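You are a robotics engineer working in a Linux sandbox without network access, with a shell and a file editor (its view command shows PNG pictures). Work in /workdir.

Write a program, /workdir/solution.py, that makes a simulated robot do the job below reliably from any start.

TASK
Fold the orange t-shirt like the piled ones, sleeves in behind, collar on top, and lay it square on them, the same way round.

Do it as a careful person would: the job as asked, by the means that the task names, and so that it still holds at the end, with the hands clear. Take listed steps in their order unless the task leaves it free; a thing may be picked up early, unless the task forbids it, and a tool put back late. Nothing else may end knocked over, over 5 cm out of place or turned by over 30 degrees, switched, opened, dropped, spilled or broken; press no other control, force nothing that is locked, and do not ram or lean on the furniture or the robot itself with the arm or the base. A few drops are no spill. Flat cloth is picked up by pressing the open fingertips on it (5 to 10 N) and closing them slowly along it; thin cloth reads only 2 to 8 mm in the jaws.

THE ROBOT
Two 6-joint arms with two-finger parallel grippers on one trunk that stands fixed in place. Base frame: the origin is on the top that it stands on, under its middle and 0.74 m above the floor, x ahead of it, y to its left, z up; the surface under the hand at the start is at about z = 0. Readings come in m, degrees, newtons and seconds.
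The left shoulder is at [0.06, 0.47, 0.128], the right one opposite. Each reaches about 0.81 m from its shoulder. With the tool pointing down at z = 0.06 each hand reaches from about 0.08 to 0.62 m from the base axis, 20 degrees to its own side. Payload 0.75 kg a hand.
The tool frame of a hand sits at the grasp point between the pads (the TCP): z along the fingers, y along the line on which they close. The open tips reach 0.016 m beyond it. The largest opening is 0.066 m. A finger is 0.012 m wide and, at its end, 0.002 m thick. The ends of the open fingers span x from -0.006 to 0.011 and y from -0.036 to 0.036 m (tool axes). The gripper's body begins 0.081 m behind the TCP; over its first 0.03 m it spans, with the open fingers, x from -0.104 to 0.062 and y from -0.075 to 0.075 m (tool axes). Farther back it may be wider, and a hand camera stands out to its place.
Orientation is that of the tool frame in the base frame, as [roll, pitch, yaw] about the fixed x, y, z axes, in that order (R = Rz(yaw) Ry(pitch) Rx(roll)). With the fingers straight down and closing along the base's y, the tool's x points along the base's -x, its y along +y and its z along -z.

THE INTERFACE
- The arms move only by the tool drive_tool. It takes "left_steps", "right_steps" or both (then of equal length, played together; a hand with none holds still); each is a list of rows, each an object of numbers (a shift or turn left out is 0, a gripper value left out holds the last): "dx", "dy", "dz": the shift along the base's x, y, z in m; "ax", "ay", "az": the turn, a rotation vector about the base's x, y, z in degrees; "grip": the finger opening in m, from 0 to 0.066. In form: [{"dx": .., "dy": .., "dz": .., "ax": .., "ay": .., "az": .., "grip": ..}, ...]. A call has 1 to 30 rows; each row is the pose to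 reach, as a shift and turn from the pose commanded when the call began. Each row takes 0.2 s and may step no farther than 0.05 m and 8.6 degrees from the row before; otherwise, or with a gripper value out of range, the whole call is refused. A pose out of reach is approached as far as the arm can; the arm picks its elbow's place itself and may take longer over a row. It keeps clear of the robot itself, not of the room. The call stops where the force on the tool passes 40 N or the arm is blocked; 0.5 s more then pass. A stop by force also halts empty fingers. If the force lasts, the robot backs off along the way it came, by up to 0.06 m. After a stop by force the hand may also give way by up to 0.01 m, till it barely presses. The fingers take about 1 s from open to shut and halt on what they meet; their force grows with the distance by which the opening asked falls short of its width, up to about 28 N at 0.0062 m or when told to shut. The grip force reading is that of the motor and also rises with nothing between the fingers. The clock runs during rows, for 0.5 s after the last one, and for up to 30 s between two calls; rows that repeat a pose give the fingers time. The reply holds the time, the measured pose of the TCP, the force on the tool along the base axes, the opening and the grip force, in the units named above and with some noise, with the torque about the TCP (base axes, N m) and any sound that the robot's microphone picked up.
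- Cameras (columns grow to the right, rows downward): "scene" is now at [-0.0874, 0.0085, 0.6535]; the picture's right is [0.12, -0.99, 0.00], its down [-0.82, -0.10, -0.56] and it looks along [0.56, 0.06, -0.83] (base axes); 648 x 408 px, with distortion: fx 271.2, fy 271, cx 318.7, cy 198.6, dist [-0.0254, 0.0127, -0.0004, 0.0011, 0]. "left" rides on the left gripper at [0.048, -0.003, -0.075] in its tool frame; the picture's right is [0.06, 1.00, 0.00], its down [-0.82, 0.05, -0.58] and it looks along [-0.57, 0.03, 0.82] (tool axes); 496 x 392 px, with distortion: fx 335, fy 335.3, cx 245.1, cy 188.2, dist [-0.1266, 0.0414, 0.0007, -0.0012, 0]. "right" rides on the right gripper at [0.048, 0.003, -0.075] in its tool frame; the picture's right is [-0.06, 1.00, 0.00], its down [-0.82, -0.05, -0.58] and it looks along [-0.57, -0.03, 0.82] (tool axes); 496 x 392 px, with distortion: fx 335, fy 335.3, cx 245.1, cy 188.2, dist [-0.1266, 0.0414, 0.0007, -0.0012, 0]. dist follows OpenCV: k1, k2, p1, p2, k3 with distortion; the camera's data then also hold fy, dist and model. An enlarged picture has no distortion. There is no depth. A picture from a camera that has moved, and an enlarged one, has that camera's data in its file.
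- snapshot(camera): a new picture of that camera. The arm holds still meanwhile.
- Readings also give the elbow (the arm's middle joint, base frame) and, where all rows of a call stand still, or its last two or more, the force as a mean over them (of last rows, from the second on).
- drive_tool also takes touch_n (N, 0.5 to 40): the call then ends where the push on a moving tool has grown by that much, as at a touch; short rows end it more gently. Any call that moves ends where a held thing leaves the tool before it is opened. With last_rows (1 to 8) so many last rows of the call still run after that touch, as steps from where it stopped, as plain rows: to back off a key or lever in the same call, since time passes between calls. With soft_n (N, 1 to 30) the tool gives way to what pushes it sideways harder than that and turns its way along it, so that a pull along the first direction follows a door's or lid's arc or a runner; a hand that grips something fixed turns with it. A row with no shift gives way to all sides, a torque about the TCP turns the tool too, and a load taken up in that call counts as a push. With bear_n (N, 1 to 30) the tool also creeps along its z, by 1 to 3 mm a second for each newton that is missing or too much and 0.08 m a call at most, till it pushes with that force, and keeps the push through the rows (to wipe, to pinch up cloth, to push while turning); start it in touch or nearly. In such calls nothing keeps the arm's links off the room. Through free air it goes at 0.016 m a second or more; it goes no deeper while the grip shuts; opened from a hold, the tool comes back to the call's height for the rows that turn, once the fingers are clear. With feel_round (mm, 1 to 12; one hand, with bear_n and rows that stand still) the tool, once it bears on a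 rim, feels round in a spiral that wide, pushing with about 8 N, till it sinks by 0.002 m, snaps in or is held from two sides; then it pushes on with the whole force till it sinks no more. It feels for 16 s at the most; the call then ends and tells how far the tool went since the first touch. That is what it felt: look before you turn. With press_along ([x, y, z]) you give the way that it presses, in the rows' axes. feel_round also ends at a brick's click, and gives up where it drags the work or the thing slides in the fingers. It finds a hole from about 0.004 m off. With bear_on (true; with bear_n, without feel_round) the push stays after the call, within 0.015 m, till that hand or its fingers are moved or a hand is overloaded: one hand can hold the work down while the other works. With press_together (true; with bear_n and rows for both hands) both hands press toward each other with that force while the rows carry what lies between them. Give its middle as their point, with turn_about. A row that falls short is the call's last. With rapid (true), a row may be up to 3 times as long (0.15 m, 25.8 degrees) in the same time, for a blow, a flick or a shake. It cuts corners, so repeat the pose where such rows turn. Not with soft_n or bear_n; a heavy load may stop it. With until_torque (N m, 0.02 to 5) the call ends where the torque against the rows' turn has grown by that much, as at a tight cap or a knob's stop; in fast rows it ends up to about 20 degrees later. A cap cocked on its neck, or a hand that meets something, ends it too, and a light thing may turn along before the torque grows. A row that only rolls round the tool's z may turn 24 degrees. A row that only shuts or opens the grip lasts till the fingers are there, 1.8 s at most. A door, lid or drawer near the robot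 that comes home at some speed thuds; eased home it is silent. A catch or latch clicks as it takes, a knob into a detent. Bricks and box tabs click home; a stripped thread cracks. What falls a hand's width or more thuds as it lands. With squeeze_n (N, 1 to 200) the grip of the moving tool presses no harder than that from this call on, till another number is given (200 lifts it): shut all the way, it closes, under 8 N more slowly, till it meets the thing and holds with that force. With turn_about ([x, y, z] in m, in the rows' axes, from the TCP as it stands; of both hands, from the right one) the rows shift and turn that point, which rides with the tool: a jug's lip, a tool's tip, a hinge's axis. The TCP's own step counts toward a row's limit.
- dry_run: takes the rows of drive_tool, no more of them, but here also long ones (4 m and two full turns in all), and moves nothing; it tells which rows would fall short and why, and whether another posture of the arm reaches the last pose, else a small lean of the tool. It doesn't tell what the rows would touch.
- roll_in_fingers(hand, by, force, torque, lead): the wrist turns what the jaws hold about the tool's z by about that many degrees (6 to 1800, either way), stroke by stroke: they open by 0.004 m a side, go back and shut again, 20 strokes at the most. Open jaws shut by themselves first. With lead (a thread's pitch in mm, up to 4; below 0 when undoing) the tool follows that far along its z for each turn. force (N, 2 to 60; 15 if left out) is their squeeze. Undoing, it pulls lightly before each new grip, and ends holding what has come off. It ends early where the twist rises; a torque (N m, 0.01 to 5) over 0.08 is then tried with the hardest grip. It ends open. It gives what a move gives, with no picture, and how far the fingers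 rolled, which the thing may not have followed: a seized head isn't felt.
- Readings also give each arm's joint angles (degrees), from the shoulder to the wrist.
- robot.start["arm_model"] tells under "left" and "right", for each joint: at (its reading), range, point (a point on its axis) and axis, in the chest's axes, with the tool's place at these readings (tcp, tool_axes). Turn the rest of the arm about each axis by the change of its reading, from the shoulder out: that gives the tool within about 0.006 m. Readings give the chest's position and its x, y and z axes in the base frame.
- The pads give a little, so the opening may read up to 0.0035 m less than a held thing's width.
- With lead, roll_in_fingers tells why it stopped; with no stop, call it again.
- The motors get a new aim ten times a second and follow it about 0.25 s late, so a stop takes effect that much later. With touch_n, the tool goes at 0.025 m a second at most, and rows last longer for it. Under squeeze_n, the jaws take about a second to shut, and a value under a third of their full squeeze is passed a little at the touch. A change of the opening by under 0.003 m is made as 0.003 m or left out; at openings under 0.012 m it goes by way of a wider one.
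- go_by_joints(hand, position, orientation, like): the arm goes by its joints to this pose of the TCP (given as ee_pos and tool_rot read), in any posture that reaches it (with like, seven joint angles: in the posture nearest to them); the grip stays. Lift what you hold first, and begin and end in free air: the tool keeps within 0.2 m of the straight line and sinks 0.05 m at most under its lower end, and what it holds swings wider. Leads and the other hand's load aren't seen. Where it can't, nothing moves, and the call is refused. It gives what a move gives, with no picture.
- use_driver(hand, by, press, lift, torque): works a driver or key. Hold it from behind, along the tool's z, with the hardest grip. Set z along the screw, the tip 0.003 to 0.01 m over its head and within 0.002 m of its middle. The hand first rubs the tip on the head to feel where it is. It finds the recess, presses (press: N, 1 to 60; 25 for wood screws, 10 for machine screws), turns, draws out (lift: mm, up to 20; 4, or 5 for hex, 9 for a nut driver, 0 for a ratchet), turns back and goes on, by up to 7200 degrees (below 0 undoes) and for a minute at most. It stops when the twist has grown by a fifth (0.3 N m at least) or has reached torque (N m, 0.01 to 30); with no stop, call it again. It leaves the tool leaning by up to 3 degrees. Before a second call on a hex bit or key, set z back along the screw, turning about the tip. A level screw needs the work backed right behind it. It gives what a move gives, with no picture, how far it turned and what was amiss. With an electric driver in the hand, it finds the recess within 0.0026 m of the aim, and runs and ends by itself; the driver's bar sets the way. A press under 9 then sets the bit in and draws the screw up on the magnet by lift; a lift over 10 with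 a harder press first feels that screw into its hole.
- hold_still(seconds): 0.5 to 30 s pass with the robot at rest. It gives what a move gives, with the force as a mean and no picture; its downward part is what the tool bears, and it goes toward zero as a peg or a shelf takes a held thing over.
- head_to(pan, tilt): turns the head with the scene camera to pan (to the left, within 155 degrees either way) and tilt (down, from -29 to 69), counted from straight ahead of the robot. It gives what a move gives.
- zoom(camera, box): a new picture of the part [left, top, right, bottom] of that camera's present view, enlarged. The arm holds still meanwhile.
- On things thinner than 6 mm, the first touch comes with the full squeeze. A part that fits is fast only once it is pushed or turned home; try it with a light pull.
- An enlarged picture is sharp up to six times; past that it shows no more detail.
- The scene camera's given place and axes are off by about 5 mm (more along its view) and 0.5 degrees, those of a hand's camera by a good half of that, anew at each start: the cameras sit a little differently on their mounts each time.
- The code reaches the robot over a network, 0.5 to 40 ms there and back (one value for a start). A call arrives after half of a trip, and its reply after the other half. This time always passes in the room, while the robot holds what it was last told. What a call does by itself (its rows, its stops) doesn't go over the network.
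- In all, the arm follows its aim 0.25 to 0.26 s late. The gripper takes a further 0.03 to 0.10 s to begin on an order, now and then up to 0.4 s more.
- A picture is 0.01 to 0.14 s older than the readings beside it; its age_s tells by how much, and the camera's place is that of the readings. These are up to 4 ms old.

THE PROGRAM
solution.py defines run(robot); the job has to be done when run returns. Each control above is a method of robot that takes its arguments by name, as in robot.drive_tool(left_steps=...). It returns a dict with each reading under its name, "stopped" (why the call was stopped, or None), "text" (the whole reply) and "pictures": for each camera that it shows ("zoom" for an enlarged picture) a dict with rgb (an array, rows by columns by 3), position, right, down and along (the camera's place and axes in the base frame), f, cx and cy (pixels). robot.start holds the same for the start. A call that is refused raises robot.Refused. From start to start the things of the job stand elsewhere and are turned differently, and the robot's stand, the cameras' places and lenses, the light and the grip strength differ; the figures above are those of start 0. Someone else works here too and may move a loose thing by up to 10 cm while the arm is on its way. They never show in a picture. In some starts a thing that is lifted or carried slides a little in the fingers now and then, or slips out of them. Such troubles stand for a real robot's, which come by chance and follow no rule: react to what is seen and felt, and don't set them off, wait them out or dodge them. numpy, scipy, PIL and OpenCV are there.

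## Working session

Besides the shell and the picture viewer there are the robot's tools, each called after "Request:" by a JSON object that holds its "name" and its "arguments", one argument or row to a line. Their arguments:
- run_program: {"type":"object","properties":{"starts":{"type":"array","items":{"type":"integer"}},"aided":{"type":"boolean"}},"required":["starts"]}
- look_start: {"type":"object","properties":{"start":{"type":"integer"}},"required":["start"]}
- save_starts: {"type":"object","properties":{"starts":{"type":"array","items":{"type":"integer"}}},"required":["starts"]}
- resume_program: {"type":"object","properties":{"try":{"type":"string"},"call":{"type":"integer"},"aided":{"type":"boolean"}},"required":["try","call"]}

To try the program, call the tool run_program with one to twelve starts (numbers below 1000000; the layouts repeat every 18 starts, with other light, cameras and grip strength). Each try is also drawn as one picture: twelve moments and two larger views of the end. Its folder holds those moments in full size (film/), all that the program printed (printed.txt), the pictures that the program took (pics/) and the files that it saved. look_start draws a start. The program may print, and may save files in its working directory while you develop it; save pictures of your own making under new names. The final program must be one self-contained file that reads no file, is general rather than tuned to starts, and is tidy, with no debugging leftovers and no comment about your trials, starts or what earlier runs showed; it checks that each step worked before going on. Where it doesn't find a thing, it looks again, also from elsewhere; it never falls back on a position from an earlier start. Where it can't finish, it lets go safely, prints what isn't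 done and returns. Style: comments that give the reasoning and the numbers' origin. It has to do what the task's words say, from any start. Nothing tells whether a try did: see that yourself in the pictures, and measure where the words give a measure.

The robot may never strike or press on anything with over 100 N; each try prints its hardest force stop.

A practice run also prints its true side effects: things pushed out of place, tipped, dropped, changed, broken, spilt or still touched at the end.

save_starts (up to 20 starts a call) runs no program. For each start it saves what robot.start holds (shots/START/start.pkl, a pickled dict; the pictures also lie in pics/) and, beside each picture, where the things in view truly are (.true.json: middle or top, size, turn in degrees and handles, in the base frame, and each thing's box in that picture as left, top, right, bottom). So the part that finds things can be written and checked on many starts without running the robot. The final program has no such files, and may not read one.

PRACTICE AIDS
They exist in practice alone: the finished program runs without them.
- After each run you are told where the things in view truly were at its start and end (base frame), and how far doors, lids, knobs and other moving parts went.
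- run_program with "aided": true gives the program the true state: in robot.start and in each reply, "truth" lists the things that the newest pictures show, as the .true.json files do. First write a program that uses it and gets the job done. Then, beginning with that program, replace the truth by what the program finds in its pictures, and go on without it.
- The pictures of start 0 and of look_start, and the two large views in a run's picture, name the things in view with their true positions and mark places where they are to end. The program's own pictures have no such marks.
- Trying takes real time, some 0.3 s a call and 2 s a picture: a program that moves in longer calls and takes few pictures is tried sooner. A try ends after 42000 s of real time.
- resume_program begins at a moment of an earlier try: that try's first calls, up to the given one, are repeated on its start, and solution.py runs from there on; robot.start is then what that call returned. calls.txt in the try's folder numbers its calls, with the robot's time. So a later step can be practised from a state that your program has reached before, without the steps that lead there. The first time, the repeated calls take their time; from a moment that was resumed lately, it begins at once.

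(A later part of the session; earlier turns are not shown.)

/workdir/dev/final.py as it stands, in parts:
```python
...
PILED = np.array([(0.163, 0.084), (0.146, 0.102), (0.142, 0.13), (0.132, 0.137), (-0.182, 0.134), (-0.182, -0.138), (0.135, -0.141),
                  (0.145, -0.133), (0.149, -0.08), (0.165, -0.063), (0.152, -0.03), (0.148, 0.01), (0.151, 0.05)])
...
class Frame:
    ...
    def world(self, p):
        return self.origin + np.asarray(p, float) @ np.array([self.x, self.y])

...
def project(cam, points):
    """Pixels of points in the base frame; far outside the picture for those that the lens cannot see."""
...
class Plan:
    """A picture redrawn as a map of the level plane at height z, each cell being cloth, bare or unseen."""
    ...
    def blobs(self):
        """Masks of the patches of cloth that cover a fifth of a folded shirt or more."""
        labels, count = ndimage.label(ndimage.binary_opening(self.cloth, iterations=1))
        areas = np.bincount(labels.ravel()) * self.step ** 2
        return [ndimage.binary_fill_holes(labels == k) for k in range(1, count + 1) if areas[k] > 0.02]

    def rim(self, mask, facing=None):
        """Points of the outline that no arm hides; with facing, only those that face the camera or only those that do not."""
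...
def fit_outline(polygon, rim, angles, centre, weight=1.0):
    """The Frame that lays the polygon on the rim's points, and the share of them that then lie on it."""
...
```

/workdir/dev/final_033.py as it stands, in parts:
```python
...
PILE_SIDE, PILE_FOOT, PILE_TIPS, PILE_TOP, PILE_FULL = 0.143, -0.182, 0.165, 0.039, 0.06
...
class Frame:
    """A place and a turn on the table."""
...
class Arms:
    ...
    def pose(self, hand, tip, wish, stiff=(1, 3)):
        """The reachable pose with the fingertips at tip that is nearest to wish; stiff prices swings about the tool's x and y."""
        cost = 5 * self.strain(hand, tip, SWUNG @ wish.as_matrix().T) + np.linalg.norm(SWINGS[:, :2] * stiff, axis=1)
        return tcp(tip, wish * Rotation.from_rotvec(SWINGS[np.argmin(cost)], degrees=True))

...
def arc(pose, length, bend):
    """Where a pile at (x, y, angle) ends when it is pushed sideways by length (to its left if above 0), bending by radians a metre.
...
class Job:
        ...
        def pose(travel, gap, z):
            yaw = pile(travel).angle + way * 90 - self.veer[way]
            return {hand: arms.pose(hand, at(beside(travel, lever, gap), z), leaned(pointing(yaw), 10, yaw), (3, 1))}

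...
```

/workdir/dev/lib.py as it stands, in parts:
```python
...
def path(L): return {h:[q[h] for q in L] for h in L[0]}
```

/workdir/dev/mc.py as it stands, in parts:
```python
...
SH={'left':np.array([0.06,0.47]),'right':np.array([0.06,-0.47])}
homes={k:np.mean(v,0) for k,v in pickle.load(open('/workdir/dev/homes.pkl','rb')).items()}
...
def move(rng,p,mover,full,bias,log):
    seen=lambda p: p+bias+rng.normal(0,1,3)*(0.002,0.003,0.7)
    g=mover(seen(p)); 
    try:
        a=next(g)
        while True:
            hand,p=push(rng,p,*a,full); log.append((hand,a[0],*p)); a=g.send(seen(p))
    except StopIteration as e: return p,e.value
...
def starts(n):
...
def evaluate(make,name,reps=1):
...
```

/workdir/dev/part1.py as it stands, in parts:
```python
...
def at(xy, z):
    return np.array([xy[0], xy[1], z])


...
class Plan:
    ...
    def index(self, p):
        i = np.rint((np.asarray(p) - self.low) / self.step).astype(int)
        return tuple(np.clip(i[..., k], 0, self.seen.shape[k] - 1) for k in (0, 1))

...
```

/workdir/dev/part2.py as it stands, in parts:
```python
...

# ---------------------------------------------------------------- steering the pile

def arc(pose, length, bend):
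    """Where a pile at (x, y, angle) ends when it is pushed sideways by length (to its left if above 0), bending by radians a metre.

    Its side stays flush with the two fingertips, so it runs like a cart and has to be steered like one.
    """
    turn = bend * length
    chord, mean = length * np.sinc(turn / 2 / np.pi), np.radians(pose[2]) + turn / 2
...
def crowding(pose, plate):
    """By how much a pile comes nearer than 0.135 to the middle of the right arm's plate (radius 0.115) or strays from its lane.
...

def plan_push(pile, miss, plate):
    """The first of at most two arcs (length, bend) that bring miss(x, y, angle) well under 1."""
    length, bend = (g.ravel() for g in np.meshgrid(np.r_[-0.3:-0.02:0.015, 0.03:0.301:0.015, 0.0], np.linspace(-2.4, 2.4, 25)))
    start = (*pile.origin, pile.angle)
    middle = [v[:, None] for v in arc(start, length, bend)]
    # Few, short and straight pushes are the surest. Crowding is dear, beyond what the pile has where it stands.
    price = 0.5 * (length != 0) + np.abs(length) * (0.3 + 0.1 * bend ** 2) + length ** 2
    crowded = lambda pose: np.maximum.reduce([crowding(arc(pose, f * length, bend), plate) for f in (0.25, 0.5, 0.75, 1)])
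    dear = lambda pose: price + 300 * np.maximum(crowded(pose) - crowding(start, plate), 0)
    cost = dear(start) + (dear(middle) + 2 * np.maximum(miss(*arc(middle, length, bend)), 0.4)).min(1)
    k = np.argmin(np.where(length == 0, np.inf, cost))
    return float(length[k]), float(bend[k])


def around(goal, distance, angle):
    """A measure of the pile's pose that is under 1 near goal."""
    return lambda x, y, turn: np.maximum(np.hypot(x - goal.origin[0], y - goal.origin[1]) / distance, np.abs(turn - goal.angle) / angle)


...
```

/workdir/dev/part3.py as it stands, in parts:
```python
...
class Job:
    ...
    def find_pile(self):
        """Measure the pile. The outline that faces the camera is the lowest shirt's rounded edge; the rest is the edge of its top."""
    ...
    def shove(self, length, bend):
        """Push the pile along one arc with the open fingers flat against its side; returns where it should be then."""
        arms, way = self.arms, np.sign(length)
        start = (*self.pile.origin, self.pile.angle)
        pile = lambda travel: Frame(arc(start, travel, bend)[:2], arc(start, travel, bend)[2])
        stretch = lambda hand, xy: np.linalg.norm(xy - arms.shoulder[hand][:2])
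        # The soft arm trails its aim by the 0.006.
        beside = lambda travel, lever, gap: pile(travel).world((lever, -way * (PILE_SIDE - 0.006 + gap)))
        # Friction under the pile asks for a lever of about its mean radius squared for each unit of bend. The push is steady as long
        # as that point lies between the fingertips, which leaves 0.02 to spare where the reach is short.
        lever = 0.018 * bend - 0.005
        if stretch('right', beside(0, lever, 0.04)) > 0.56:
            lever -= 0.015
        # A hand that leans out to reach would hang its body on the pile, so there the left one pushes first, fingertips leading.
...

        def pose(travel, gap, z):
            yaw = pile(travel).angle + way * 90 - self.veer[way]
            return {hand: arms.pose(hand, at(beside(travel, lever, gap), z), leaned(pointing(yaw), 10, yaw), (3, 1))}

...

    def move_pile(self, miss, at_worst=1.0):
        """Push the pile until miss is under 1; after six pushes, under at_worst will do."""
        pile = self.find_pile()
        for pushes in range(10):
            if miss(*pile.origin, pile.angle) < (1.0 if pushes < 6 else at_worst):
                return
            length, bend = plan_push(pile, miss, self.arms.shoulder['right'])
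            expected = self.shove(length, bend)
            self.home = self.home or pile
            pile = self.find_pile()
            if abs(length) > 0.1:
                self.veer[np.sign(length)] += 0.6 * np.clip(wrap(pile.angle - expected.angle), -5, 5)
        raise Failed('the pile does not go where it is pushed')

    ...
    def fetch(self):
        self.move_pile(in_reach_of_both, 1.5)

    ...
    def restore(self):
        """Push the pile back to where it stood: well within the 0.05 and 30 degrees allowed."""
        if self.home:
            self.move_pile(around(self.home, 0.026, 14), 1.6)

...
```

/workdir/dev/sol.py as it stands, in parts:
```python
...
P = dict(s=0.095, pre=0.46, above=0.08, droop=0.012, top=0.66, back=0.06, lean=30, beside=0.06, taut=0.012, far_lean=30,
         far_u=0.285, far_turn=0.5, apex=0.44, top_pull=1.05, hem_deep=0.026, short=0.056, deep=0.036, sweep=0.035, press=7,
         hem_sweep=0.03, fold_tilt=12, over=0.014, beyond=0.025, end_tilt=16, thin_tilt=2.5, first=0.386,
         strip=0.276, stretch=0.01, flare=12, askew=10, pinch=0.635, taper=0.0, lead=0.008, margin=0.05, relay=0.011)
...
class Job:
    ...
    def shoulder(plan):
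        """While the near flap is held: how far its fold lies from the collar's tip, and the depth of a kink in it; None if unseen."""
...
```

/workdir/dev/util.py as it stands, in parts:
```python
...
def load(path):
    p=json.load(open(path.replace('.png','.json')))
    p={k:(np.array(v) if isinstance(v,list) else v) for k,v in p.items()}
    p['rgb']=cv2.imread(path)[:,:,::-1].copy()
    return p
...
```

```bash
cd /workdir; cat > dev/mc2.py <<'E'
import sys; sys.path.insert(0,'/workdir/dev')
from mc import *
import mc
from multiprocessing import Pool
f32=np.float32
L,B=(g.ravel().astype(f32) for g in np.meshgrid(np.r_[-0.3:-0.02:0.015,0.03:0.301:0.015,0.0],np.linspace(-2.4,2.4,13)))
def arc32(p,l,b):
    t=b*l; m=p[2]*f32(np.pi/180)+t/2; c=l*(1-t*t/24)
    return p[0]-c*np.sin(m),p[1]+c*np.cos(m),p[2]+t*f32(180/np.pi)
PL=SH['right'].astype(f32)
def plan(p,miss,each,floor,slope,back,allow):
    s=tuple(f32(v) for v in p); mid=[v[:,None] for v in arc32(s,L,B)]
    price=(each*(L!=0)+np.abs(L)*(0.3+0.1*B**2)+L**2).astype(f32)
    lim=max(crowding(s,PL),allow)
    dear=lambda q,fs: price+300*np.maximum(np.maximum.reduce([crowding(arc32(q,f32(f)*L,B),PL) for f in fs])-lim,0)
    cost=dear(s,(0.25,0.5,0.75,1))+(dear(mid,(0.5,1))+back*(L[:,None]*L<0)+slope*np.maximum(miss(*arc32(mid,L,B)),floor)).min(1)
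    k=np.argmin(np.where(L==0,np.inf,cost)); return float(L[k]),float(B[k])
def ell(h,dx,dy,a,off=0.0):
    return lambda x,y,t: np.maximum(np.hypot((x-f32(h.origin[0]+off))/dx,(y-f32(h.origin[1]))/dy),np.abs(t-f32(h.angle))/a)
def var(dx,dy,a,each=0.5,floor=0.4,slope=2,back=0,grow=0.0,widen=0.0,homeok=False):
    def make(h):
        miss=ell(h,dx,dy,a); allow=crowding((*h.origin,h.angle),SH['right']) if homeok else 0
        def mover(p):
            for k in range(10):
                if miss(*p)<min(1+widen*max(0,k-2),1.3) : return True
                p=yield plan(p,miss,each+grow*k,floor,slope,back,allow)
            return False
        return mover
    return make
V={'old':dict(dx=0.026,dy=0.026,a=14),
   'tol':dict(dx=0.032,dy=0.026,a=19),
   'tol+grow':dict(dx=0.032,dy=0.026,a=19,grow=0.4,widen=0.1),
   'tol+back':dict(dx=0.032,dy=0.026,a=19,back=1.0,widen=0.1),
   'tol+back+floor':dict(dx=0.032,dy=0.026,a=19,back=1.0,floor=0.6,slope=3,widen=0.1),
   'tol+back+home':dict(dx=0.032,dy=0.026,a=19,back=1.0,widen=0.1,homeok=True)}
def go(n): evaluate(var(**V[n]),n); sys.stdout.flush()
if __name__=='__main__':
    with Pool(2) as P: P.map(go,sys.argv[1:] or list(V),1)
E
time OMP_NUM_THREADS=1 timeout 150 python dev/mc2.py
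```

```text
tol pushes 2.76 max 10 >4: 0.088 | left 0.33 max 2 | back 0.25 | miss mean 0.019 p99 0.043 max 0.048 >0.045: 0.009 | ang max 21 | ymin -0.734 crowd 0.040 fail 0.005
   by layout 0:2.6/45 1:4.1/33 2:2.6/30 3:2.3/42 4:2.8/30 5:2.8/26 6:2.1/34 7:2.2/35 8:2.9/34 9:2.2/29 10:2.9/34 11:2.5/35 12:2.5/31 13:3.5/48 14:3.1/40 15:2.5/40 16:2.6/42 17:3.5/43
old pushes 3.28 max 10 >4: 0.176 | left 0.35 max 3 | back 0.45 | miss mean 0.021 p99 0.155 max 0.260 >0.045: 0.014 | ang max 19 | ymin -0.730 crowd 0.023 fail 0.023
   by layout 0:2.7/36 1:4.5/30 2:3.0/26 3:3.4/32 4:2.7/29 5:3.6/27 6:2.9/26 7:2.2/33 8:2.8/31 9:3.4/29 10:3.5/30 11:3.2/260 12:3.8/38 13:3.7/25 14:3.4/32 15:2.8/37 16:3.5/234 17:4.1/175
tol+grow pushes 2.76 max 10 >4: 0.065 | left 0.34 max 2 | back 0.24 | miss mean 0.023 p99 0.057 max 0.073 >0.045: 0.032 | ang max 22 | ymin -0.731 crowd 0.029 fail 0.023
   by layout 0:2.3/45 1:4.5/67 2:3.2/52 3:3.4/57 4:2.4/38 5:2.0/38 6:2.7/40 7:2.2/40 8:2.5/39 9:2.5/35 10:2.9/73 11:2.7/31 12:2.4/32 13:3.0/43 14:2.9/38 15:2.6/43 16:2.4/31 17:3.1/44
tol+back pushes 2.86 max 10 >4: 0.079 | left 0.32 max 2 | back 0.26 | miss mean 0.023 p99 0.055 max 0.196 >0.045: 0.028 | ang max 24 | ymin -0.726 crowd 0.029 fail 0.032
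   by layout 0:2.3/45 1:4.2/65 2:2.8/28 3:3.0/196 4:2.2/36 5:2.1/38 6:2.7/35 7:2.7/35 8:2.4/46 9:2.6/36 10:2.5/36 11:3.4/42 12:2.9/38 13:3.2/40 14:3.2/42 15:2.8/40 16:2.5/44 17:4.0/56
tol+back+floor pushes 2.90 max 10 >4: 0.097 | left 0.30 max 2 | back 0.30 | miss mean 0.023 p99 0.046 max 0.054 >0.045: 0.019 | ang max 21 | ymin -0.753 crowd 0.043 fail 0.019
   by layout 0:2.7/46 1:4.8/54 2:3.2/36 3:2.2/36 4:2.8/33 5:2.1/37 6:2.3/33 7:2.9/37 8:2.7/33 9:2.8/46 10:2.5/34 11:2.7/32 12:2.8/36 13:4.3/44 14:3.3/52 15:3.0/36 16:2.2/37 17:3.1/34
tol+back+home pushes 2.86 max 10 >4: 0.079 | left 0.31 max 2 | back 0.27 | miss mean 0.023 p99 0.055 max 0.196 >0.045: 0.028 | ang max 24 | ymin -0.732 crowd 0.029 fail 0.028
   by layout 0:2.3/45 1:4.2/65 2:2.8/28 3:3.0/196 4:2.2/36 5:2.1/38 6:2.7/35 7:2.7/35 8:2.4/46 9:3.2/39 10:2.5/36 11:3.4/42 12:2.3/36 13:3.2/40 14:3.1/42 15:2.8/40 16:2.5/44 17:4.0/56
real	0m30.427s
user	0m44.718s
sys	0m12.847s
```

```bash
cd /workdir; cat > dev/fp.py <<'E'
import sys; sys.path.insert(0,'/workdir/dev')
from util import *
import final as sol
from final import *
near=np.array([0.35,-0.56]); ims=[]
for n,ang in ((280,-21),(290,-21),(292,-21),(294,-21)):
    cam=load(f'/workdir/runs/033_start149/pics/{n}_scene.png')
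    plans=Plan(cam,0.012),Plan(cam,0.06)
    masks=[min(p.blobs(),key=lambda b:np.linalg.norm(p.xy[b].mean(0)-near)) for p in plans]
    low,top=plans[0].rim(masks[0],True),plans[1].rim(masks[1],False); c=plans[1].xy[masks[1]].mean(0)
    fit,share=fit_outline(PILED,np.r_[low,top],ang+np.array([-15,0,15]),c,np.r_[np.ones(len(low)),np.full(len(top),0.25)])
    print(n,np.round(fit.origin,3),round(fit.angle,1),round(share,2),len(low),len(top),np.round(c,3))
    res=0.0013; X,Y=np.meshgrid(np.arange(0.65,0.08,-res),np.arange(-0.28,-0.86,-res),indexing='ij')
    uv=sol.project(cam,np.stack([X,Y,np.full_like(X,0.012)],-1)); im=cv2.remap(cam['rgb'],uv[...,0],uv[...,1],cv2.INTER_CUBIC)[:,:,::-1].copy()
    px=lambda P: np.array([((-0.28-y)/res,(0.65-x)/res) for x,y in P]).astype(np.int32)
    for p in px(low): cv2.circle(im,tuple(p),1,(0,255,0))
    for p in px(top): cv2.circle(im,tuple(p),1,(255,255,0))
    cv2.polylines(im,[px(fit.world(PILED))],True,(255,0,0),1); ims.append(im)
cv2.imwrite('/workdir/view/h.png',np.hstack(ims))
E
python dev/fp.py
```

```text
280 [ 0.373 -0.504] -21.0 0.8 252 340 [ 0.341 -0.499]
290 [ 0.355 -0.597] -40.7 0.25 441 353 [ 0.33  -0.603]
292 [ 0.344 -0.599] -33.7 0.2 424 339 [ 0.333 -0.601]
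294 [ 0.353 -0.58 ] -29.1 0.23 564 360 [ 0.33  -0.611]
```

View /workdir/view/h.png

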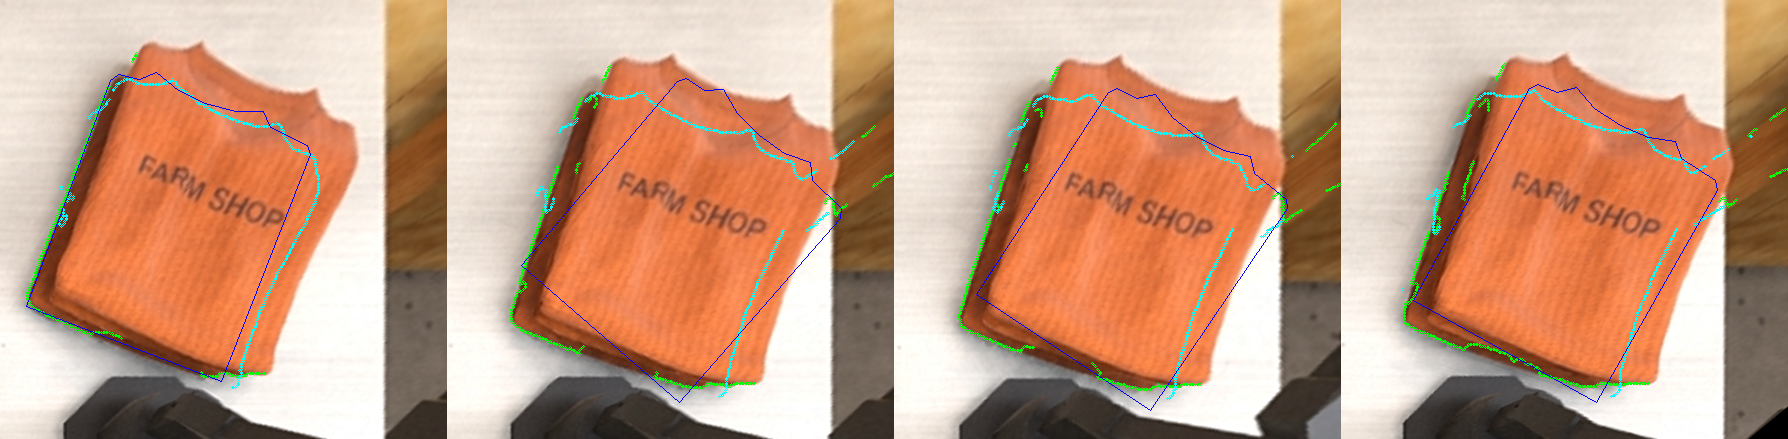

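```bash
cd /workdir; cat > dev/mc3.py <<'E'
import sys,time; sys.path.insert(0,'/workdir/dev')
from mc import *
from scipy import ndimage
from multiprocessing import Pool
from final_033 import PILE_FOOT
def push_point(pose,way,bend,gap):
    c,s=np.cos(np.radians(pose[2])),np.sin(np.radians(pose[2])); a,b=0.018*bend-0.02,-way*(PILE_SIDE-0.006+gap)
    return pose[0]+a*c-b*s,pose[1]+a*s+b*c
class Steering:
    LOW,STEP,SIZE=np.array([0.32,-0.77,-33.0]),np.array([0.006,0.01,3.0]),(37,68,23)
    LENGTH,BEND=(g.ravel() for g in np.meshgrid(np.r_[-0.3:-0.02:0.015,0.03:0.301:0.015],np.linspace(-2.4,2.4,13)))
    def __init__(s,miss,shoulder,limit,P):
        s.shoulder,s.limit,s.P=shoulder,limit,P
        grid=[v[...,None].astype(np.float32) for v in np.meshgrid(*(l+d*np.arange(n) for l,d,n in zip(s.LOW,s.STEP,s.SIZE)),indexing='ij',sparse=True)]
        s.crowd=np.maximum(crowding(np.broadcast_arrays(*grid),shoulder['right']),np.maximum(limit-grid[1],0)*0.1)[...,0]
        price,end=s.options(grid); m=(miss(*grid)+0*s.crowd[...,None])[...,0]
        done=np.where(m<1,P['fin']*m**2,np.inf); cost=np.minimum(done,12)
        for _ in range(P['it']):
            s.ahead=ndimage.gaussian_filter(cost,np.array([0.009,0.008,3.0])/s.STEP,mode='nearest').astype(np.float32)
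            cost=np.where(m<1,done,np.minimum((price+s.ahead.ravel()[end]).min(-1),12))
    def cell(s,pose):
        i=[np.clip(np.rint((v-l)/d),0,n-1).astype(np.int32) for v,l,d,n in zip(pose,s.LOW,s.STEP,s.SIZE)]
        return (i[0]*s.SIZE[1]+i[1])*s.SIZE[2]+i[2]
    def options(s,pose):
        L,B=s.LENGTH.astype(np.float32),s.BEND.astype(np.float32); way=np.sign(L); end=arc(pose,L,B)
        st=lambda h,p,gap: np.hypot(*(v-c for v,c in zip(push_point(p,way,B,gap),s.shoulder[h].astype(np.float32))))
        left=(way<0)&(st('right',pose,0.04)>0.58)
        crowd=s.crowd.ravel(); e=s.cell(end)
        more=np.maximum(np.maximum(crowd[e],crowd[s.cell(arc(pose,L/2,B))])-crowd[s.cell(pose)],0)
        price=1+np.abs(L)*(0.6+s.P['bend']*B**2)+2*L**2+s.P['crowd']*more+left*(np.float32(s.P['left'])+np.float32(50)*((st('left',end,0)>0.68)&(L<-0.05)))+np.float32(0.3)*np.maximum(np.abs(end[2])-24,0)
        return price.astype(np.float32),e
    def push(s,p):
        price,end=s.options([np.array([v],np.float32) for v in p]); k=np.argmin(price+s.ahead.ravel()[end]); return float(s.LENGTH[k]),float(s.BEND[k])
def ell(h,dx,dy,a): return lambda x,y,t: np.maximum(np.hypot((x-h.origin[0])/dx,(y-h.origin[1])/dy),np.abs(t-h.angle)/a)
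def var(dx=0.03,dy=0.026,a=17,**k):
    P=dict(dict(fin=1.0,it=6,bend=0.2,crowd=200,left=0.5),**k); cache={}
    def make(h):
        key=min(homes,key=lambda k:np.hypot(*(homes[k][:2]-h.origin))+abs(homes[k][2]-h.angle)/300)
        h=Frame(homes[key][:2],homes[key][2]); miss=ell(h,dx,dy,a)
        if key not in cache:
            t=time.time(); cache.clear(); cache[key]=Steering(miss,SH,h.origin[1]-0.03,P); make.t=time.time()-t
        S=cache[key]
        def mover(p):
            for k in range(10):
                if miss(*p)<(1 if k<6 else 1.3): return True
                p=yield S.push(p)
            return False
        return mover
    return make
V={'a':{},'b':dict(dx=0.026,a=14)}
def go(n):
    import mc
    S=mc.starts(12); S2=sorted([(k,homes[k],p,a,b) for k,h,p,a,b in S]*4,key=lambda s:s[0]); mc.starts=lambda n:S2
    m=var(**V[n]); R=evaluate(m,n); print(m.t); sys.stdout.flush()
if __name__=='__main__':
    with Pool(2) as P: P.map(go,sys.argv[1:] or list(V),1)
E
free -g | head -2; time OMP_NUM_THREADS=1 timeout 150 python dev/mc3.py
```

```text
               total        used        free      shared  buff/cache   available
Mem:               3           0           3           0           0           3
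a pushes 3.05 max 10 >4: 0.168 | left 0.20 max 4 | back 0.43 | miss mean 0.021 p99 0.044 max 0.308 >0.045: 0.009 | ang max 20 | ymin -0.754 crowd 0.084 fail 0.008
   by layout 0:3.0/244 1:4.5/41 2:2.8/45 3:3.0/282 4:2.7/217 5:2.6/40 6:3.1/43 7:3.2/308 8:2.7/42 9:2.6/114 10:2.9/42 11:3.1/42 12:2.6/40 13:3.7/38 14:2.9/58 15:3.4/42 16:2.8/35 17:3.2/35
1.248199224472046
b pushes 3.42 max 10 >4: 0.227 | left 0.22 max 3 | back 0.61 | miss mean 0.021 p99 0.046 max 0.290 >0.045: 0.010 | ang max 18 | ymin -0.760 crowd 0.086 fail 0.019
   by layout 0:3.2/224 1:4.9/36 2:3.0/37 3:3.0/43 4:3.3/198 5:3.8/44 6:3.0/37 7:3.5/38 8:2.8/39 9:2.5/37 10:3.5/290 11:4.0/260 12:3.4/40 13:3.9/265 14:3.8/35 15:3.4/31 16:2.9/209 17:3.9/34
1.2313659191131592
real	0m23.004s
user	0m34.858s
sys	0m9.552s
```

```bash
cd /workdir; cat > dev/mc4.py <<'E'
import sys; sys.path.insert(0,'/workdir/dev')
from mc3 import *
import mc
m=var(); rng=np.random.default_rng(3)
for lay in (1,13,5,7):
    print('== layout',lay,np.round(homes[lay],3))
    for k,h,p,_,_ in [s for s in mc.starts(12) if s[0]==lay][:6]:
        log=[]; q,ok=move(rng,p,m(Frame(homes[k][:2],homes[k][2])),True,np.zeros(3),log)
        print('(%.3f %.2f %+.0f)'%tuple(p),' '.join('%s%+.2f>(%.3f %.2f %+.0f)'%(l[0][0],*l[1:]) for l in log))
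E
time timeout 100 python dev/mc4.py
```

```text
== layout 1 [ 0.39  -0.641 17.8  ]
(0.435 -0.16 +16) r-0.06>(0.451 -0.22 +12) r-0.24>(0.465 -0.46 -6) r-0.12>(0.447 -0.57 -19) r-0.15>(0.437 -0.72 +5) r+0.09>(0.421 -0.63 +15) r+0.24>(0.381 -0.39 +5) r-0.25>(0.413 -0.64 +6)
(0.424 -0.14 +15) l-0.09>(0.451 -0.23 +9) r-0.21>(0.435 -0.44 -17) r-0.21>(0.404 -0.65 -4) r+0.06>(0.408 -0.60 +5) r-0.04>(0.413 -0.65 +13)
(0.435 -0.16 +15) l-0.03>(0.445 -0.19 +14) r-0.06>(0.464 -0.25 +7) r-0.21>(0.444 -0.47 -16) r-0.24>(0.404 -0.70 -5) r+0.07>(0.404 -0.63 +6)
(0.423 -0.16 +14) l-0.30>(0.440 -0.25 +7) r-0.19>(0.420 -0.44 -19) r-0.21>(0.401 -0.63 +6)
(0.406 -0.18 +8) r-0.22>(0.409 -0.40 -7) r-0.24>(0.433 -0.64 +10) r+0.19>(0.395 -0.45 +15) r+0.09>(0.385 -0.36 -1) r-0.27>(0.403 -0.64 +4)
(0.382 -0.14 +13) r-0.30>(0.402 -0.44 -7) r-0.21>(0.413 -0.65 +12)
== layout 13 [ 0.374 -0.644  4.975]
(0.409 -0.16 +11) r-0.06>(0.424 -0.21 +10) r-0.22>(0.425 -0.43 -8) r-0.21>(0.398 -0.63 -11)
(0.407 -0.16 +14) r-0.30>(0.414 -0.47 -15) r-0.18>(0.379 -0.64 -7)
(0.398 -0.16 +11) r-0.22>(0.397 -0.39 -7) r-0.25>(0.372 -0.64 -8)
(0.403 -0.15 +10) l-0.27>(0.411 -0.24 +6) r-0.18>(0.408 -0.41 -9) r-0.24>(0.401 -0.65 -3)
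(0.394 -0.17 +7) r-0.22>(0.404 -0.40 -6) r-0.24>(0.376 -0.64 -8)
(0.402 -0.17 +12) r-0.25>(0.416 -0.42 -7) r-0.22>(0.411 -0.65 -4) r+0.29>(0.450 -0.35 -8) r-0.12>(0.425 -0.48 -22) r-0.18>(0.393 -0.65 -0)
== layout 5 [ 0.381 -0.402  4.4  ]
(0.395 -0.17 +13) r-0.24>(0.412 -0.42 -5) r+0.03>(0.416 -0.39 +0) r+0.17>(0.425 -0.22 -6) r-0.18>(0.398 -0.41 -10)
(0.382 -0.17 +8) r-0.24>(0.391 -0.40 -3)
(0.386 -0.16 +4) r-0.22>(0.404 -0.39 -2)
(0.391 -0.16 +4) r-0.04>(0.396 -0.20 +4) r-0.21>(0.409 -0.41 +3) r+0.17>(0.401 -0.25 +7) r-0.15>(0.409 -0.41 +0)
(0.388 -0.17 +8) r-0.22>(0.399 -0.39 -2)
(0.388 -0.14 +0) r-0.03>(0.392 -0.16 +5) r-0.24>(0.413 -0.40 +1) r+0.15>(0.418 -0.25 +2) r-0.15>(0.420 -0.40 -5) r+0.14>(0.414 -0.27 +15) r+0.09>(0.410 -0.19 +3) r-0.21>(0.418 -0.40 -3)
== layout 7 [ 0.448 -0.631 19.   ]
(0.393 -0.16 +7) r-0.25>(0.427 -0.42 +3) r-0.21>(0.459 -0.62 +11)
(0.383 -0.17 +9) r-0.22>(0.416 -0.39 +7) r-0.22>(0.465 -0.62 +12)
(0.394 -0.15 +8) r-0.27>(0.431 -0.42 +3) r-0.21>(0.463 -0.62 +12)
(0.390 -0.17 +5) r-0.25>(0.419 -0.43 +3) r-0.19>(0.465 -0.63 +18)
(0.400 -0.16 +8) r-0.22>(0.432 -0.39 +4) r-0.25>(0.480 -0.63 +13)
(0.405 -0.15 +7) r-0.22>(0.450 -0.38 +9) r-0.13>(0.462 -0.51 -1) r-0.12>(0.477 -0.64 +6)
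real	0m5.380s
user	0m4.222s
sys	0m1.308s
```

```bash
cd /workdir; python - <<'E'
s=open('dev/mc3.py').read()
s=s.replace("way=np.sign(L); end=arc(pose,L,B)","way=np.sign(L); end=arc(pose,L,B*s.P['under']); end=(end[0]+s.P['drift']*np.clip(-L/0.2,0,1),end[1],end[2])")
s=s.replace("dict(fin=1.0,it=6,bend=0.2,crowd=200,left=0.5)","dict(fin=1.0,it=6,bend=0.2,crowd=200,left=0.5,drift=0.008,under=1.0,cap=30,widen=0.0,lim=0.03,sx=0.009)")
s=s.replace("np.minimum(done,12)","np.minimum(done,6)").replace(".min(-1),12))",".min(-1),P['cap']))").replace("[0.009,0.008,3.0]","[P['sx'],0.008,3.0]")
s=s.replace("miss(*p)<(1 if k<6 else 1.3)","miss(*p)<min(1.3,1+P['widen']*max(0,k-2))").replace("h.origin[1]-0.03","h.origin[1]-P['lim']")
s=s[:s.index("V={")]+"""V={'drift':{},'drift+under':dict(under=0.92),'d+u+widen':dict(under=0.92,widen=0.08),'d+u+w tol':dict(under=0.92,widen=0.08,dx=0.032,dy=0.024,a=19),
'crowd100':dict(under=0.92,widen=0.08,dx=0.032,dy=0.024,a=19,crowd=100),'bend.1':dict(under=0.92,widen=0.08,dx=0.032,dy=0.024,a=19,bend=0.08)}
"""+s[s.index("def go(n)"):]
open('dev/mc3.py','w').write(s)
E
time OMP_NUM_THREADS=1 timeout 150 python dev/mc3.py
```

```text
drift+under pushes 2.71 max 10 >4: 0.072 | left 0.26 max 3 | back 0.21 | miss mean 0.018 p99 0.041 max 0.247 >0.045: 0.008 | ang max 19 | ymin -0.730 crowd 0.044 fail 0.008
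   by layout 0:2.4/34 1:4.3/96 2:2.8/35 3:2.4/38 4:2.4/47 5:2.4/114 6:2.3/29 7:2.5/39 8:2.5/247 9:2.5/41 10:2.8/190 11:2.9/35 12:2.8/33 13:3.2/35 14:2.5/46 15:2.6/30 16:2.6/236 17:2.9/35
2.016219139099121
drift pushes 2.74 max 10 >4: 0.084 | left 0.22 max 2 | back 0.26 | miss mean 0.018 p99 0.036 max 0.047 >0.045: 0.001 | ang max 22 | ymin -0.730 crowd 0.039 fail 0.006
   by layout 0:2.4/39 1:4.4/37 2:2.8/41 3:2.5/34 4:2.4/33 5:2.5/34 6:2.4/37 7:2.5/35 8:2.4/35 9:2.5/34 10:2.5/40 11:2.8/35 12:2.6/40 13:3.5/34 14:2.4/47 15:2.6/36 16:2.8/33 17:3.4/39
1.9970855712890625
d+u+widen pushes 2.60 max 10 >4: 0.054 | left 0.26 max 6 | back 0.15 | miss mean 0.018 p99 0.039 max 1.143 >0.045: 0.003 | ang max 22 | ymin -0.849 crowd 0.627 fail 0.001
   by layout 0:2.4/38 1:3.8/1143 2:2.4/40 3:2.4/39 4:2.4/222 5:2.1/44 6:2.3/46 7:2.6/43 8:2.2/42 9:2.3/42 10:2.7/53 11:2.7/36 12:2.6/46 13:3.1/56 14:2.6/46 15:2.6/49 16:2.6/42 17:2.9/42
2.4052791595458984
d+u+w tol pushes 2.56 max 10 >4: 0.051 | left 0.27 max 4 | back 0.13 | miss mean 0.017 p99 0.039 max 0.213 >0.045: 0.002 | ang max 27 | ymin -0.770 crowd 0.091 fail 0.001
   by layout 0:2.4/39 1:3.8/42 2:2.4/41 3:2.3/42 4:2.4/213 5:1.9/41 6:2.2/46 7:2.5/43 8:2.2/44 9:2.3/42 10:2.6/46 11:2.9/47 12:2.4/54 13:3.1/47 14:2.5/38 15:2.6/42 16:2.5/43 17:3.0/126
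2.307831287384033
crowd100 pushes 2.57 max 10 >4: 0.045 | left 0.26 max 6 | back 0.15 | miss mean 0.019 p99 0.040 max 1.103 >0.045: 0.004 | ang max 32 | ymin -1.034 crowd 0.588 fail 0.002
   by layout 0:2.3/44 1:3.9/1103 2:2.4/44 3:2.4/50 4:2.4/242 5:2.0/43 6:2.2/55 7:2.5/50 8:2.2/39 9:2.2/43 10:2.6/1026 11:2.8/275 12:2.5/42 13:3.0/60 14:2.6/74 15:2.7/46 16:2.6/174 17:2.9/209
1.3572139739990234
bend.1 pushes 2.57 max 10 >4: 0.048 | left 0.27 max 7 | back 0.13 | miss mean 0.018 p99 0.039 max 0.980 >0.045: 0.002 | ang max 31 | ymin -1.061 crowd 0.509 fail 0.001
   by layout 0:2.3/44 1:3.8/53 2:2.4/980 3:2.4/44 4:2.4/244 5:2.0/47 6:2.2/49 7:2.6/48 8:2.2/43 9:2.2/47 10:2.6/268 11:2.7/48 12:2.5/60 13:3.0/402 14:2.6/45 15:2.7/45 16:2.5/43 17:2.9/45
1.323728322982788
real	2m8.648s
user	3m12.839s
sys	0m51.494s
```

```bash
cd /workdir; cat > dev/mc5.py <<'E'
import sys; sys.path.insert(0,'/workdir/dev')
from mc2 import *
import mc
L,B=(g.ravel().astype(f32) for g in np.meshgrid(np.r_[-0.3:-0.02:0.015,0.03:0.301:0.015,0.0],np.linspace(-2.4,2.4,13)))
def plan(p,miss,P,limit):
    def a(q,l,b):
        e=arc32(q,l,b); return e[0]+f32(P['drift'])*np.maximum(-l,0),e[1],e[2]
    s=tuple(f32(v) for v in p); mid=[v[:,None] for v in a(s,L,B)]
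    price=(P['each']*(L!=0)+np.abs(L)*(0.3+0.1*B**2)+L**2).astype(f32)
    cr=lambda q: np.maximum(crowding(q,PL),(f32(limit)-q[1])*f32(P['beyond']))
    lim=cr(s)
    dear=lambda q,fs: price+300*np.maximum(np.maximum.reduce([cr(a(q,f32(f)*L,B)) for f in fs])-lim,0)
    cost=dear(s,(0.25,0.5,0.75,1))+(dear(mid,(0.5,1))+P['back']*(L[:,None]*L<0)+P['slope']*np.maximum(miss(*a(mid,L,B)),P['floor'])).min(1)
    k=np.argmin(np.where(L==0,np.inf,cost)); return float(L[k]),float(B[k])
def var(dx=0.032,dy=0.024,a=19,**k):
    P=dict(dict(drift=0.035,each=0.5,floor=0.4,slope=2,back=0,widen=0.08,beyond=0.1),**k)
    def make(h):
        miss=ell(h,dx,dy,a)
        def mover(p):
            for k in range(10):
                if miss(*p)<min(1+P['widen']*max(0,k-2),1.3) : return True
                p=yield plan(p,miss,P,h.origin[1]-0.03)
            return False
        return mover
    return make
V={'drift':{},'drift round':dict(dx=0.03,dy=0.03,a=19),'drift.06':dict(drift=0.06),'drift slope4':dict(slope=4,floor=0.5)}
def go(n): evaluate(var(**V[n]),n,2); sys.stdout.flush()
if __name__=='__main__':
    with Pool(2) as P: P.map(go,sys.argv[1:] or list(V),1)
E
time OMP_NUM_THREADS=1 timeout 100 python dev/mc5.py
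```

```text
drift pushes 2.66 max 10 >4: 0.053 | left 0.41 max 3 | back 0.14 | miss mean 0.019 p99 0.045 max 0.166 >0.045: 0.012 | ang max 41 | ymin -0.720 crowd 0.039 fail 0.014
   by layout 0:2.4/45 1:4.3/166 2:2.4/34 3:2.5/40 4:2.5/30 5:2.4/37 6:2.5/39 7:2.3/34 8:2.3/39 9:2.2/35 10:2.8/54 11:3.1/48 12:2.5/30 13:3.2/44 14:2.5/33 15:2.7/37 16:2.2/38 17:3.1/69
drift round pushes 2.73 max 10 >4: 0.058 | left 0.42 max 4 | back 0.17 | miss mean 0.018 p99 0.049 max 0.162 >0.045: 0.014 | ang max 28 | ymin -0.748 crowd 0.039 fail 0.012
   by layout 0:2.5/50 1:4.3/51 2:2.5/30 3:2.4/46 4:2.7/31 5:2.7/162 6:2.3/32 7:2.6/34 8:2.2/34 9:2.3/32 10:2.8/52 11:3.2/55 12:2.5/31 13:3.4/41 14:2.6/35 15:2.7/36 16:2.6/32 17:2.8/29
drift.06 pushes 2.66 max 10 >4: 0.053 | left 0.45 max 3 | back 0.13 | miss mean 0.017 p99 0.041 max 0.191 >0.045: 0.009 | ang max 32 | ymin -0.747 crowd 0.050 fail 0.007
   by layout 0:2.5/35 1:4.0/56 2:2.5/36 3:2.5/49 4:2.5/35 5:2.1/38 6:2.5/32 7:2.5/34 8:2.1/28 9:2.5/40 10:2.5/26 11:2.8/37 12:2.8/42 13:3.5/191 14:2.6/37 15:2.5/30 16:2.5/34 17:3.1/30
drift slope4 pushes 2.74 max 10 >4: 0.069 | left 0.40 max 3 | back 0.17 | miss mean 0.017 p99 0.040 max 0.054 >0.045: 0.002 | ang max 19 | ymin -0.695 crowd 0.040 fail 0.005
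   by layout 0:2.4/41 1:4.8/44 2:2.5/23 3:2.5/54 4:2.6/33 5:2.6/37 6:2.5/27 7:2.4/38 8:2.5/25 9:2.5/31 10:2.6/35 11:2.8/34 12:2.5/31 13:3.6/36 14:2.3/27 15:2.7/40 16:2.5/36 17:3.0/31
real	0m45.508s
user	0m59.505s
sys	0m27.875s
```

```bash
cd /workdir; grep -n "def arc\|def crowding\|def plan_push\|def around\|def shove\|def move_pile\|def find_pile\|def blobs" dev/part*.py; cp dev/part1.py dev/part1_033.py; cp dev/part2.py dev/part2_033.py; cp dev/part3.py dev/part3_033.py; python - <<'E'
import re
P={n:open(f'/workdir/dev/part{n}.py').read() for n in (1,2,3)}
def sub(old,new):
    hit=[n for n in P if old in P[n]]; assert len(hit)==1 and P[hit[0]].count(old)==1,(old,hit); P[hit[0]]=P[hit[0]].replace(old,new)
def between(a,b):
    for n in P:
        if a in P[n]: i=P[n].index(a); return P[n][i:P[n].index(b,i)]
sub(between('def plan_push','def around'),'''def beside(pose, lever, way, gap):
    """The x and y that lie lever along a pile and gap off the side from which it is pushed that way. The soft arm trails by 0.006."""
    c, s, off = np.cos(np.radians(pose[2])), np.sin(np.radians(pose[2])), -way * (PILE_SIDE - 0.006 + gap)
    return pose[0] + lever * c - off * s, pose[1] + lever * s + off * c


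class Course:
    """The best push from any pose of the pile, toward the poses where miss(x, y, angle) is under 1.

    Pushes scatter, and only long ones can be steered far. So the cost still to be expected, at about 1 a push, is tabulated over
    all poses by working back from the goal.
    """

    AXES = np.arange(0.31, 0.535, 0.007), np.arange(-0.77, -0.1, 0.0125), np.arange(-36.0, 37.0, 4.0)
    SCATTER = 0.009, 0.008, 3.0
    LENGTH, BEND = (g.ravel() for g in np.float32(np.meshgrid(np.r_[-0.3:-0.02:0.015, 0.03:0.301:0.015], np.linspace(-2.4, 2.4, 13))))

    def __init__(self, miss, pile, shoulder):
        self.shoulder = shoulder
        poses = np.float32(np.meshgrid(*self.AXES, indexing='ij'))
        missed = miss(*poses)
        # Beyond both its start and its goal, nothing says that the table goes on.
        self.rightmost = min(pile.origin[1], poses[1].flat[np.argmin(missed)]) - 0.03
        prices, ends = zip(*(self.option(poses, length, bend) for length, bend in zip(self.LENGTH, self.BEND)))
        cost = np.where(missed < 1, missed ** 2, 6)
        for _ in range(6):
            self.ahead = ndimage.gaussian_filter(cost, [s / (a[1] - a[0]) for s, a in zip(self.SCATTER, self.AXES)], mode='nearest')
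            cost = np.where(missed < 1, cost, np.min([price + self.ahead.take(end) for price, end in zip(prices, ends)], 0))

    def option(self, pose, length, bend):
        """The price of a push, and the cell of the table that it ends in."""
        x, y, angle = arc(pose, length, bend)
        # Pushed to the right, a pile also drifts away from the robot by a 25th of the way.
        end = x + 0.04 * np.maximum(-length, 0), y, angle
        # Short and straight pushes are the surest. Crowding is dear, beyond what the pile has where it stands.
        price = 1 + np.abs(length) * (0.6 + 0.2 * bend ** 2) + 2 * length ** 2
        crowded = [crowding(p, self.shoulder['right']) for p in (pose, arc(pose, length / 2, bend), end)]
        price = price + 200 * (np.max(crowded, 0) - crowded[0]) + 20 * np.maximum(self.rightmost - y, 0) + np.maximum(abs(angle) - 24, 0)
        # The left hand pushes less cleanly than the right one, and not far.
        stretch = lambda h, p, gap: np.hypot(*(v - w for v, w in zip(beside(p, LEVER * bend - 0.02, -1, gap), self.shoulder[h])))
        by_left = (length < 0) & (stretch('right', pose, 0.04) > RIGHT_PUSH)
        price = price + by_left * np.where((stretch('left', end, 0) > LEFT_PUSH) & (length < -0.05), 50, 0.5)
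        cell = [np.rint((v - a[0]) / (a[1] - a[0])).astype(int) for v, a in zip(end, self.AXES)]
        return np.float32(price), np.int32(np.ravel_multi_index(cell, [len(a) for a in self.AXES], mode='clip'))

    def push(self, pile):
        """The length and the bend of the next push."""
        price, end = self.option(np.outer([*pile.origin, pile.angle], np.ones_like(self.LENGTH)), self.LENGTH, self.BEND)
        k = np.argmin(price + self.ahead.take(end))
        return float(self.LENGTH[k]), float(self.BEND[k])


''')
sub('''# ---------------------------------------------------------------- steering the pile
''','''# ---------------------------------------------------------------- steering the pile

# Friction under the pile asks for a lever of about its mean radius squared for each unit of bend.
LEVER = 0.018
# How far from their shoulders the hands can push. Beyond that the right one would lean out and hang its body on the pile.
RIGHT_PUSH, LEFT_PUSH = 0.58, 0.68

''')
sub(between("        stretch = lambda hand, xy: np.linalg.norm(xy","        def pose(travel, gap, z)"),'''        spot = lambda travel, lever, gap: np.array(beside(arc(start, travel, bend), lever, way, gap))
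        stretch = lambda hand, xy: np.linalg.norm(xy - arms.shoulder[hand][:2])
        # The push is steady as long as the lever's end lies between the fingertips, which leaves 0.02 to spare where the reach is short.
        lever = LEVER * bend - 0.005
        if stretch('right', spot(0, lever, 0.04)) > RIGHT_PUSH - 0.02:
            lever -= 0.015
        hand = 'left' if way < 0 and stretch('right', spot(0, lever, 0.04)) > RIGHT_PUSH else 'right'
        travel = length
        while hand == 'left' and stretch(hand, spot(travel, lever, 0)) > LEFT_PUSH and abs(travel) > 0.04:
            travel -= way * 0.01

''')
sub("at(beside(travel, lever, gap), z)","at(spot(travel, lever, gap), z)")
sub(between("    def move_pile","            expected = self.shove"),'''    def move_pile(self, miss):
        """Push the pile until miss is under 1. Each push shears it a little, so after the third a growing miss is put up with."""
        pile = self.find_pile()
        course = Course(miss, pile, self.arms.shoulder)
        for pushes in range(10):
            if miss(*pile.origin, pile.angle) < 1 + 0.07 * max(0, pushes - 2):
                return
            length, bend = course.push(pile)
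''')
sub("self.move_pile(in_reach_of_both, 1.5)","self.move_pile(in_reach_of_both)")
sub("self.move_pile(around(self.home, 0.026, 14), 1.6)","self.move_pile(around(self.home, 0.03, 18))")
for n in P: open(f'/workdir/dev/part{n}.py','w').write(P[n])
E
cat dev/part1.py dev/part2.py dev/part3.py > dev/final.py; awk 'length>140' dev/final.py
cat > dev/mc6.py <<'E'
import sys,time; sys.path.insert(0,'/workdir/dev')
from mc import *
import mc, final as sol
from multiprocessing import Pool
SH3={h:np.r_[v,0.128] for h,v in SH.items()}
def mover_for(miss,course):
    def mover(p):
        for k in range(10):
            if miss(*p)<1+0.07*max(0,k-2): return True
            p=yield course.push(Frame(p[:2],p[2]))
        return False
    return mover
def lay(k):
    rng=np.random.default_rng(k); h=homes[k]; H=Frame(h[:2],h[2]); t=time.time()
    back=sol.around(H,0.03,18); cb=sol.Course(back,Frame((0.39,-0.16),8),SH3); t=time.time()-t
    s0=h if h[1]<-0.5 else np.array([h[0],-0.55,-1.0])
    cf=sol.Course(sol.in_reach_of_both,Frame(s0[:2],s0[2]),SH3); R=[]
    for _ in range(100):
        l1,l2=[],[]
        p,ok1=move(rng,s0+rng.normal(0,1,3)*(0.003,0.004,0.3),mover_for(sol.in_reach_of_both,cf),False,np.zeros(3),l1)
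        q,ok=move(rng,p+(0.004,0.004,1),mover_for(back,cb),True,rng.normal(0,1,3)*(0.004,0.01,2),l2); log=l1+l2
        R.append((k,len(l1),len(l2),sum(l[0]=='left' for l in l2),np.hypot(*(q-h)[:2]),abs(q[2]-h[2]),min(l[3] for l in log)-min(h[1],s0[1]),max(crowding(l[2:],SH['right']) for l in log),ok1,ok,*p,t,max(abs(l[4]) for l in log)))
    return R
if __name__=='__main__':
    with Pool(2) as P: R=np.array(sum(P.map(lay,range(18),1),[]),float)
    print('fetch %.2f max %d | back %.2f >4 %.3f max %d left %.2f | miss %.3f p99 %.3f max %.3f >.045 %.4f ang %.0f | beyond %.3f crowd p99 %.3f max %.3f | fail %.4f %.4f | t %.1f | turn max %.0f'%(R[:,1].mean(),R[:,1].max(),R[:,2].mean(),(R[:,2]>4).mean(),R[:,2].max(),R[:,3].mean(),R[:,4].mean(),np.percentile(R[:,4],99),R[:,4].max(),(R[:,4]>0.045).mean(),R[:,5].max(),R[:,6].min(),np.percentile(R[:,7],99),R[:,7].max(),1-R[:,8].mean(),1-R[:,9].mean(),R[:,13].max(),R[:,14].max()))
    print(' '.join('%d:%.1f+%.1f/%.0f'%(k,R[R[:,0]==k,1].mean(),R[R[:,0]==k,2].mean(),1000*R[R[:,0]==k,4].max()) for k in range(18)))
    print('fetched',np.round(R[:,10:13].mean(0),3),np.round(R[:,10:13].std(0),3)); O=np.array([s[2] for s in mc.starts(12)]); print('before ',np.round(O.mean(0),3),np.round(O.std(0),3))
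E
time OMP_NUM_THREADS=1 timeout 170 python dev/mc6.py
```

```text
dev/part1.py:153:    def blobs(self):
dev/part2.py:115:def arc(pose, length, bend):
dev/part2.py:125:def crowding(pose, plate):
dev/part2.py:136:def plan_push(pile, miss, plate):
dev/part2.py:150:def around(goal, distance, angle):
dev/part3.py:38:    def find_pile(self):
dev/part3.py:291:    def shove(self, length, bend):
dev/part3.py:338:    def move_pile(self, miss, at_worst=1.0):
fetch 2.21 max 6 | back 2.79 >4 0.064 max 10 left 0.27 | miss 0.019 p99 0.042 max 0.293 >.045 0.0050 ang 22 | beyond -0.111 crowd p99 0.025 max 0.048 | fail 0.0000 0.0006 | t 3.0 | turn max 32
0:2.2+2.9/41 1:3.2+3.3/45 2:2.0+2.4/44 3:2.2+2.5/40 4:2.1+2.2/48 5:2.1+3.0/46 6:2.1+2.4/42 7:2.1+2.7/49 8:2.0+2.9/50 9:2.1+2.6/43 10:2.1+2.6/49 11:2.2+2.6/41 12:2.2+2.8/38 13:2.3+3.0/42 14:2.2+3.1/37 15:2.1+3.0/293 16:2.1+2.8/42 17:2.2+3.2/49
fetched [ 0.4   -0.159 11.937] [0.014 0.01  4.014]
before  [ 0.399 -0.163 10.172] [0.02  0.01  4.303]
real	0m51.455s
user	1m19.190s
sys	0m21.364s
```

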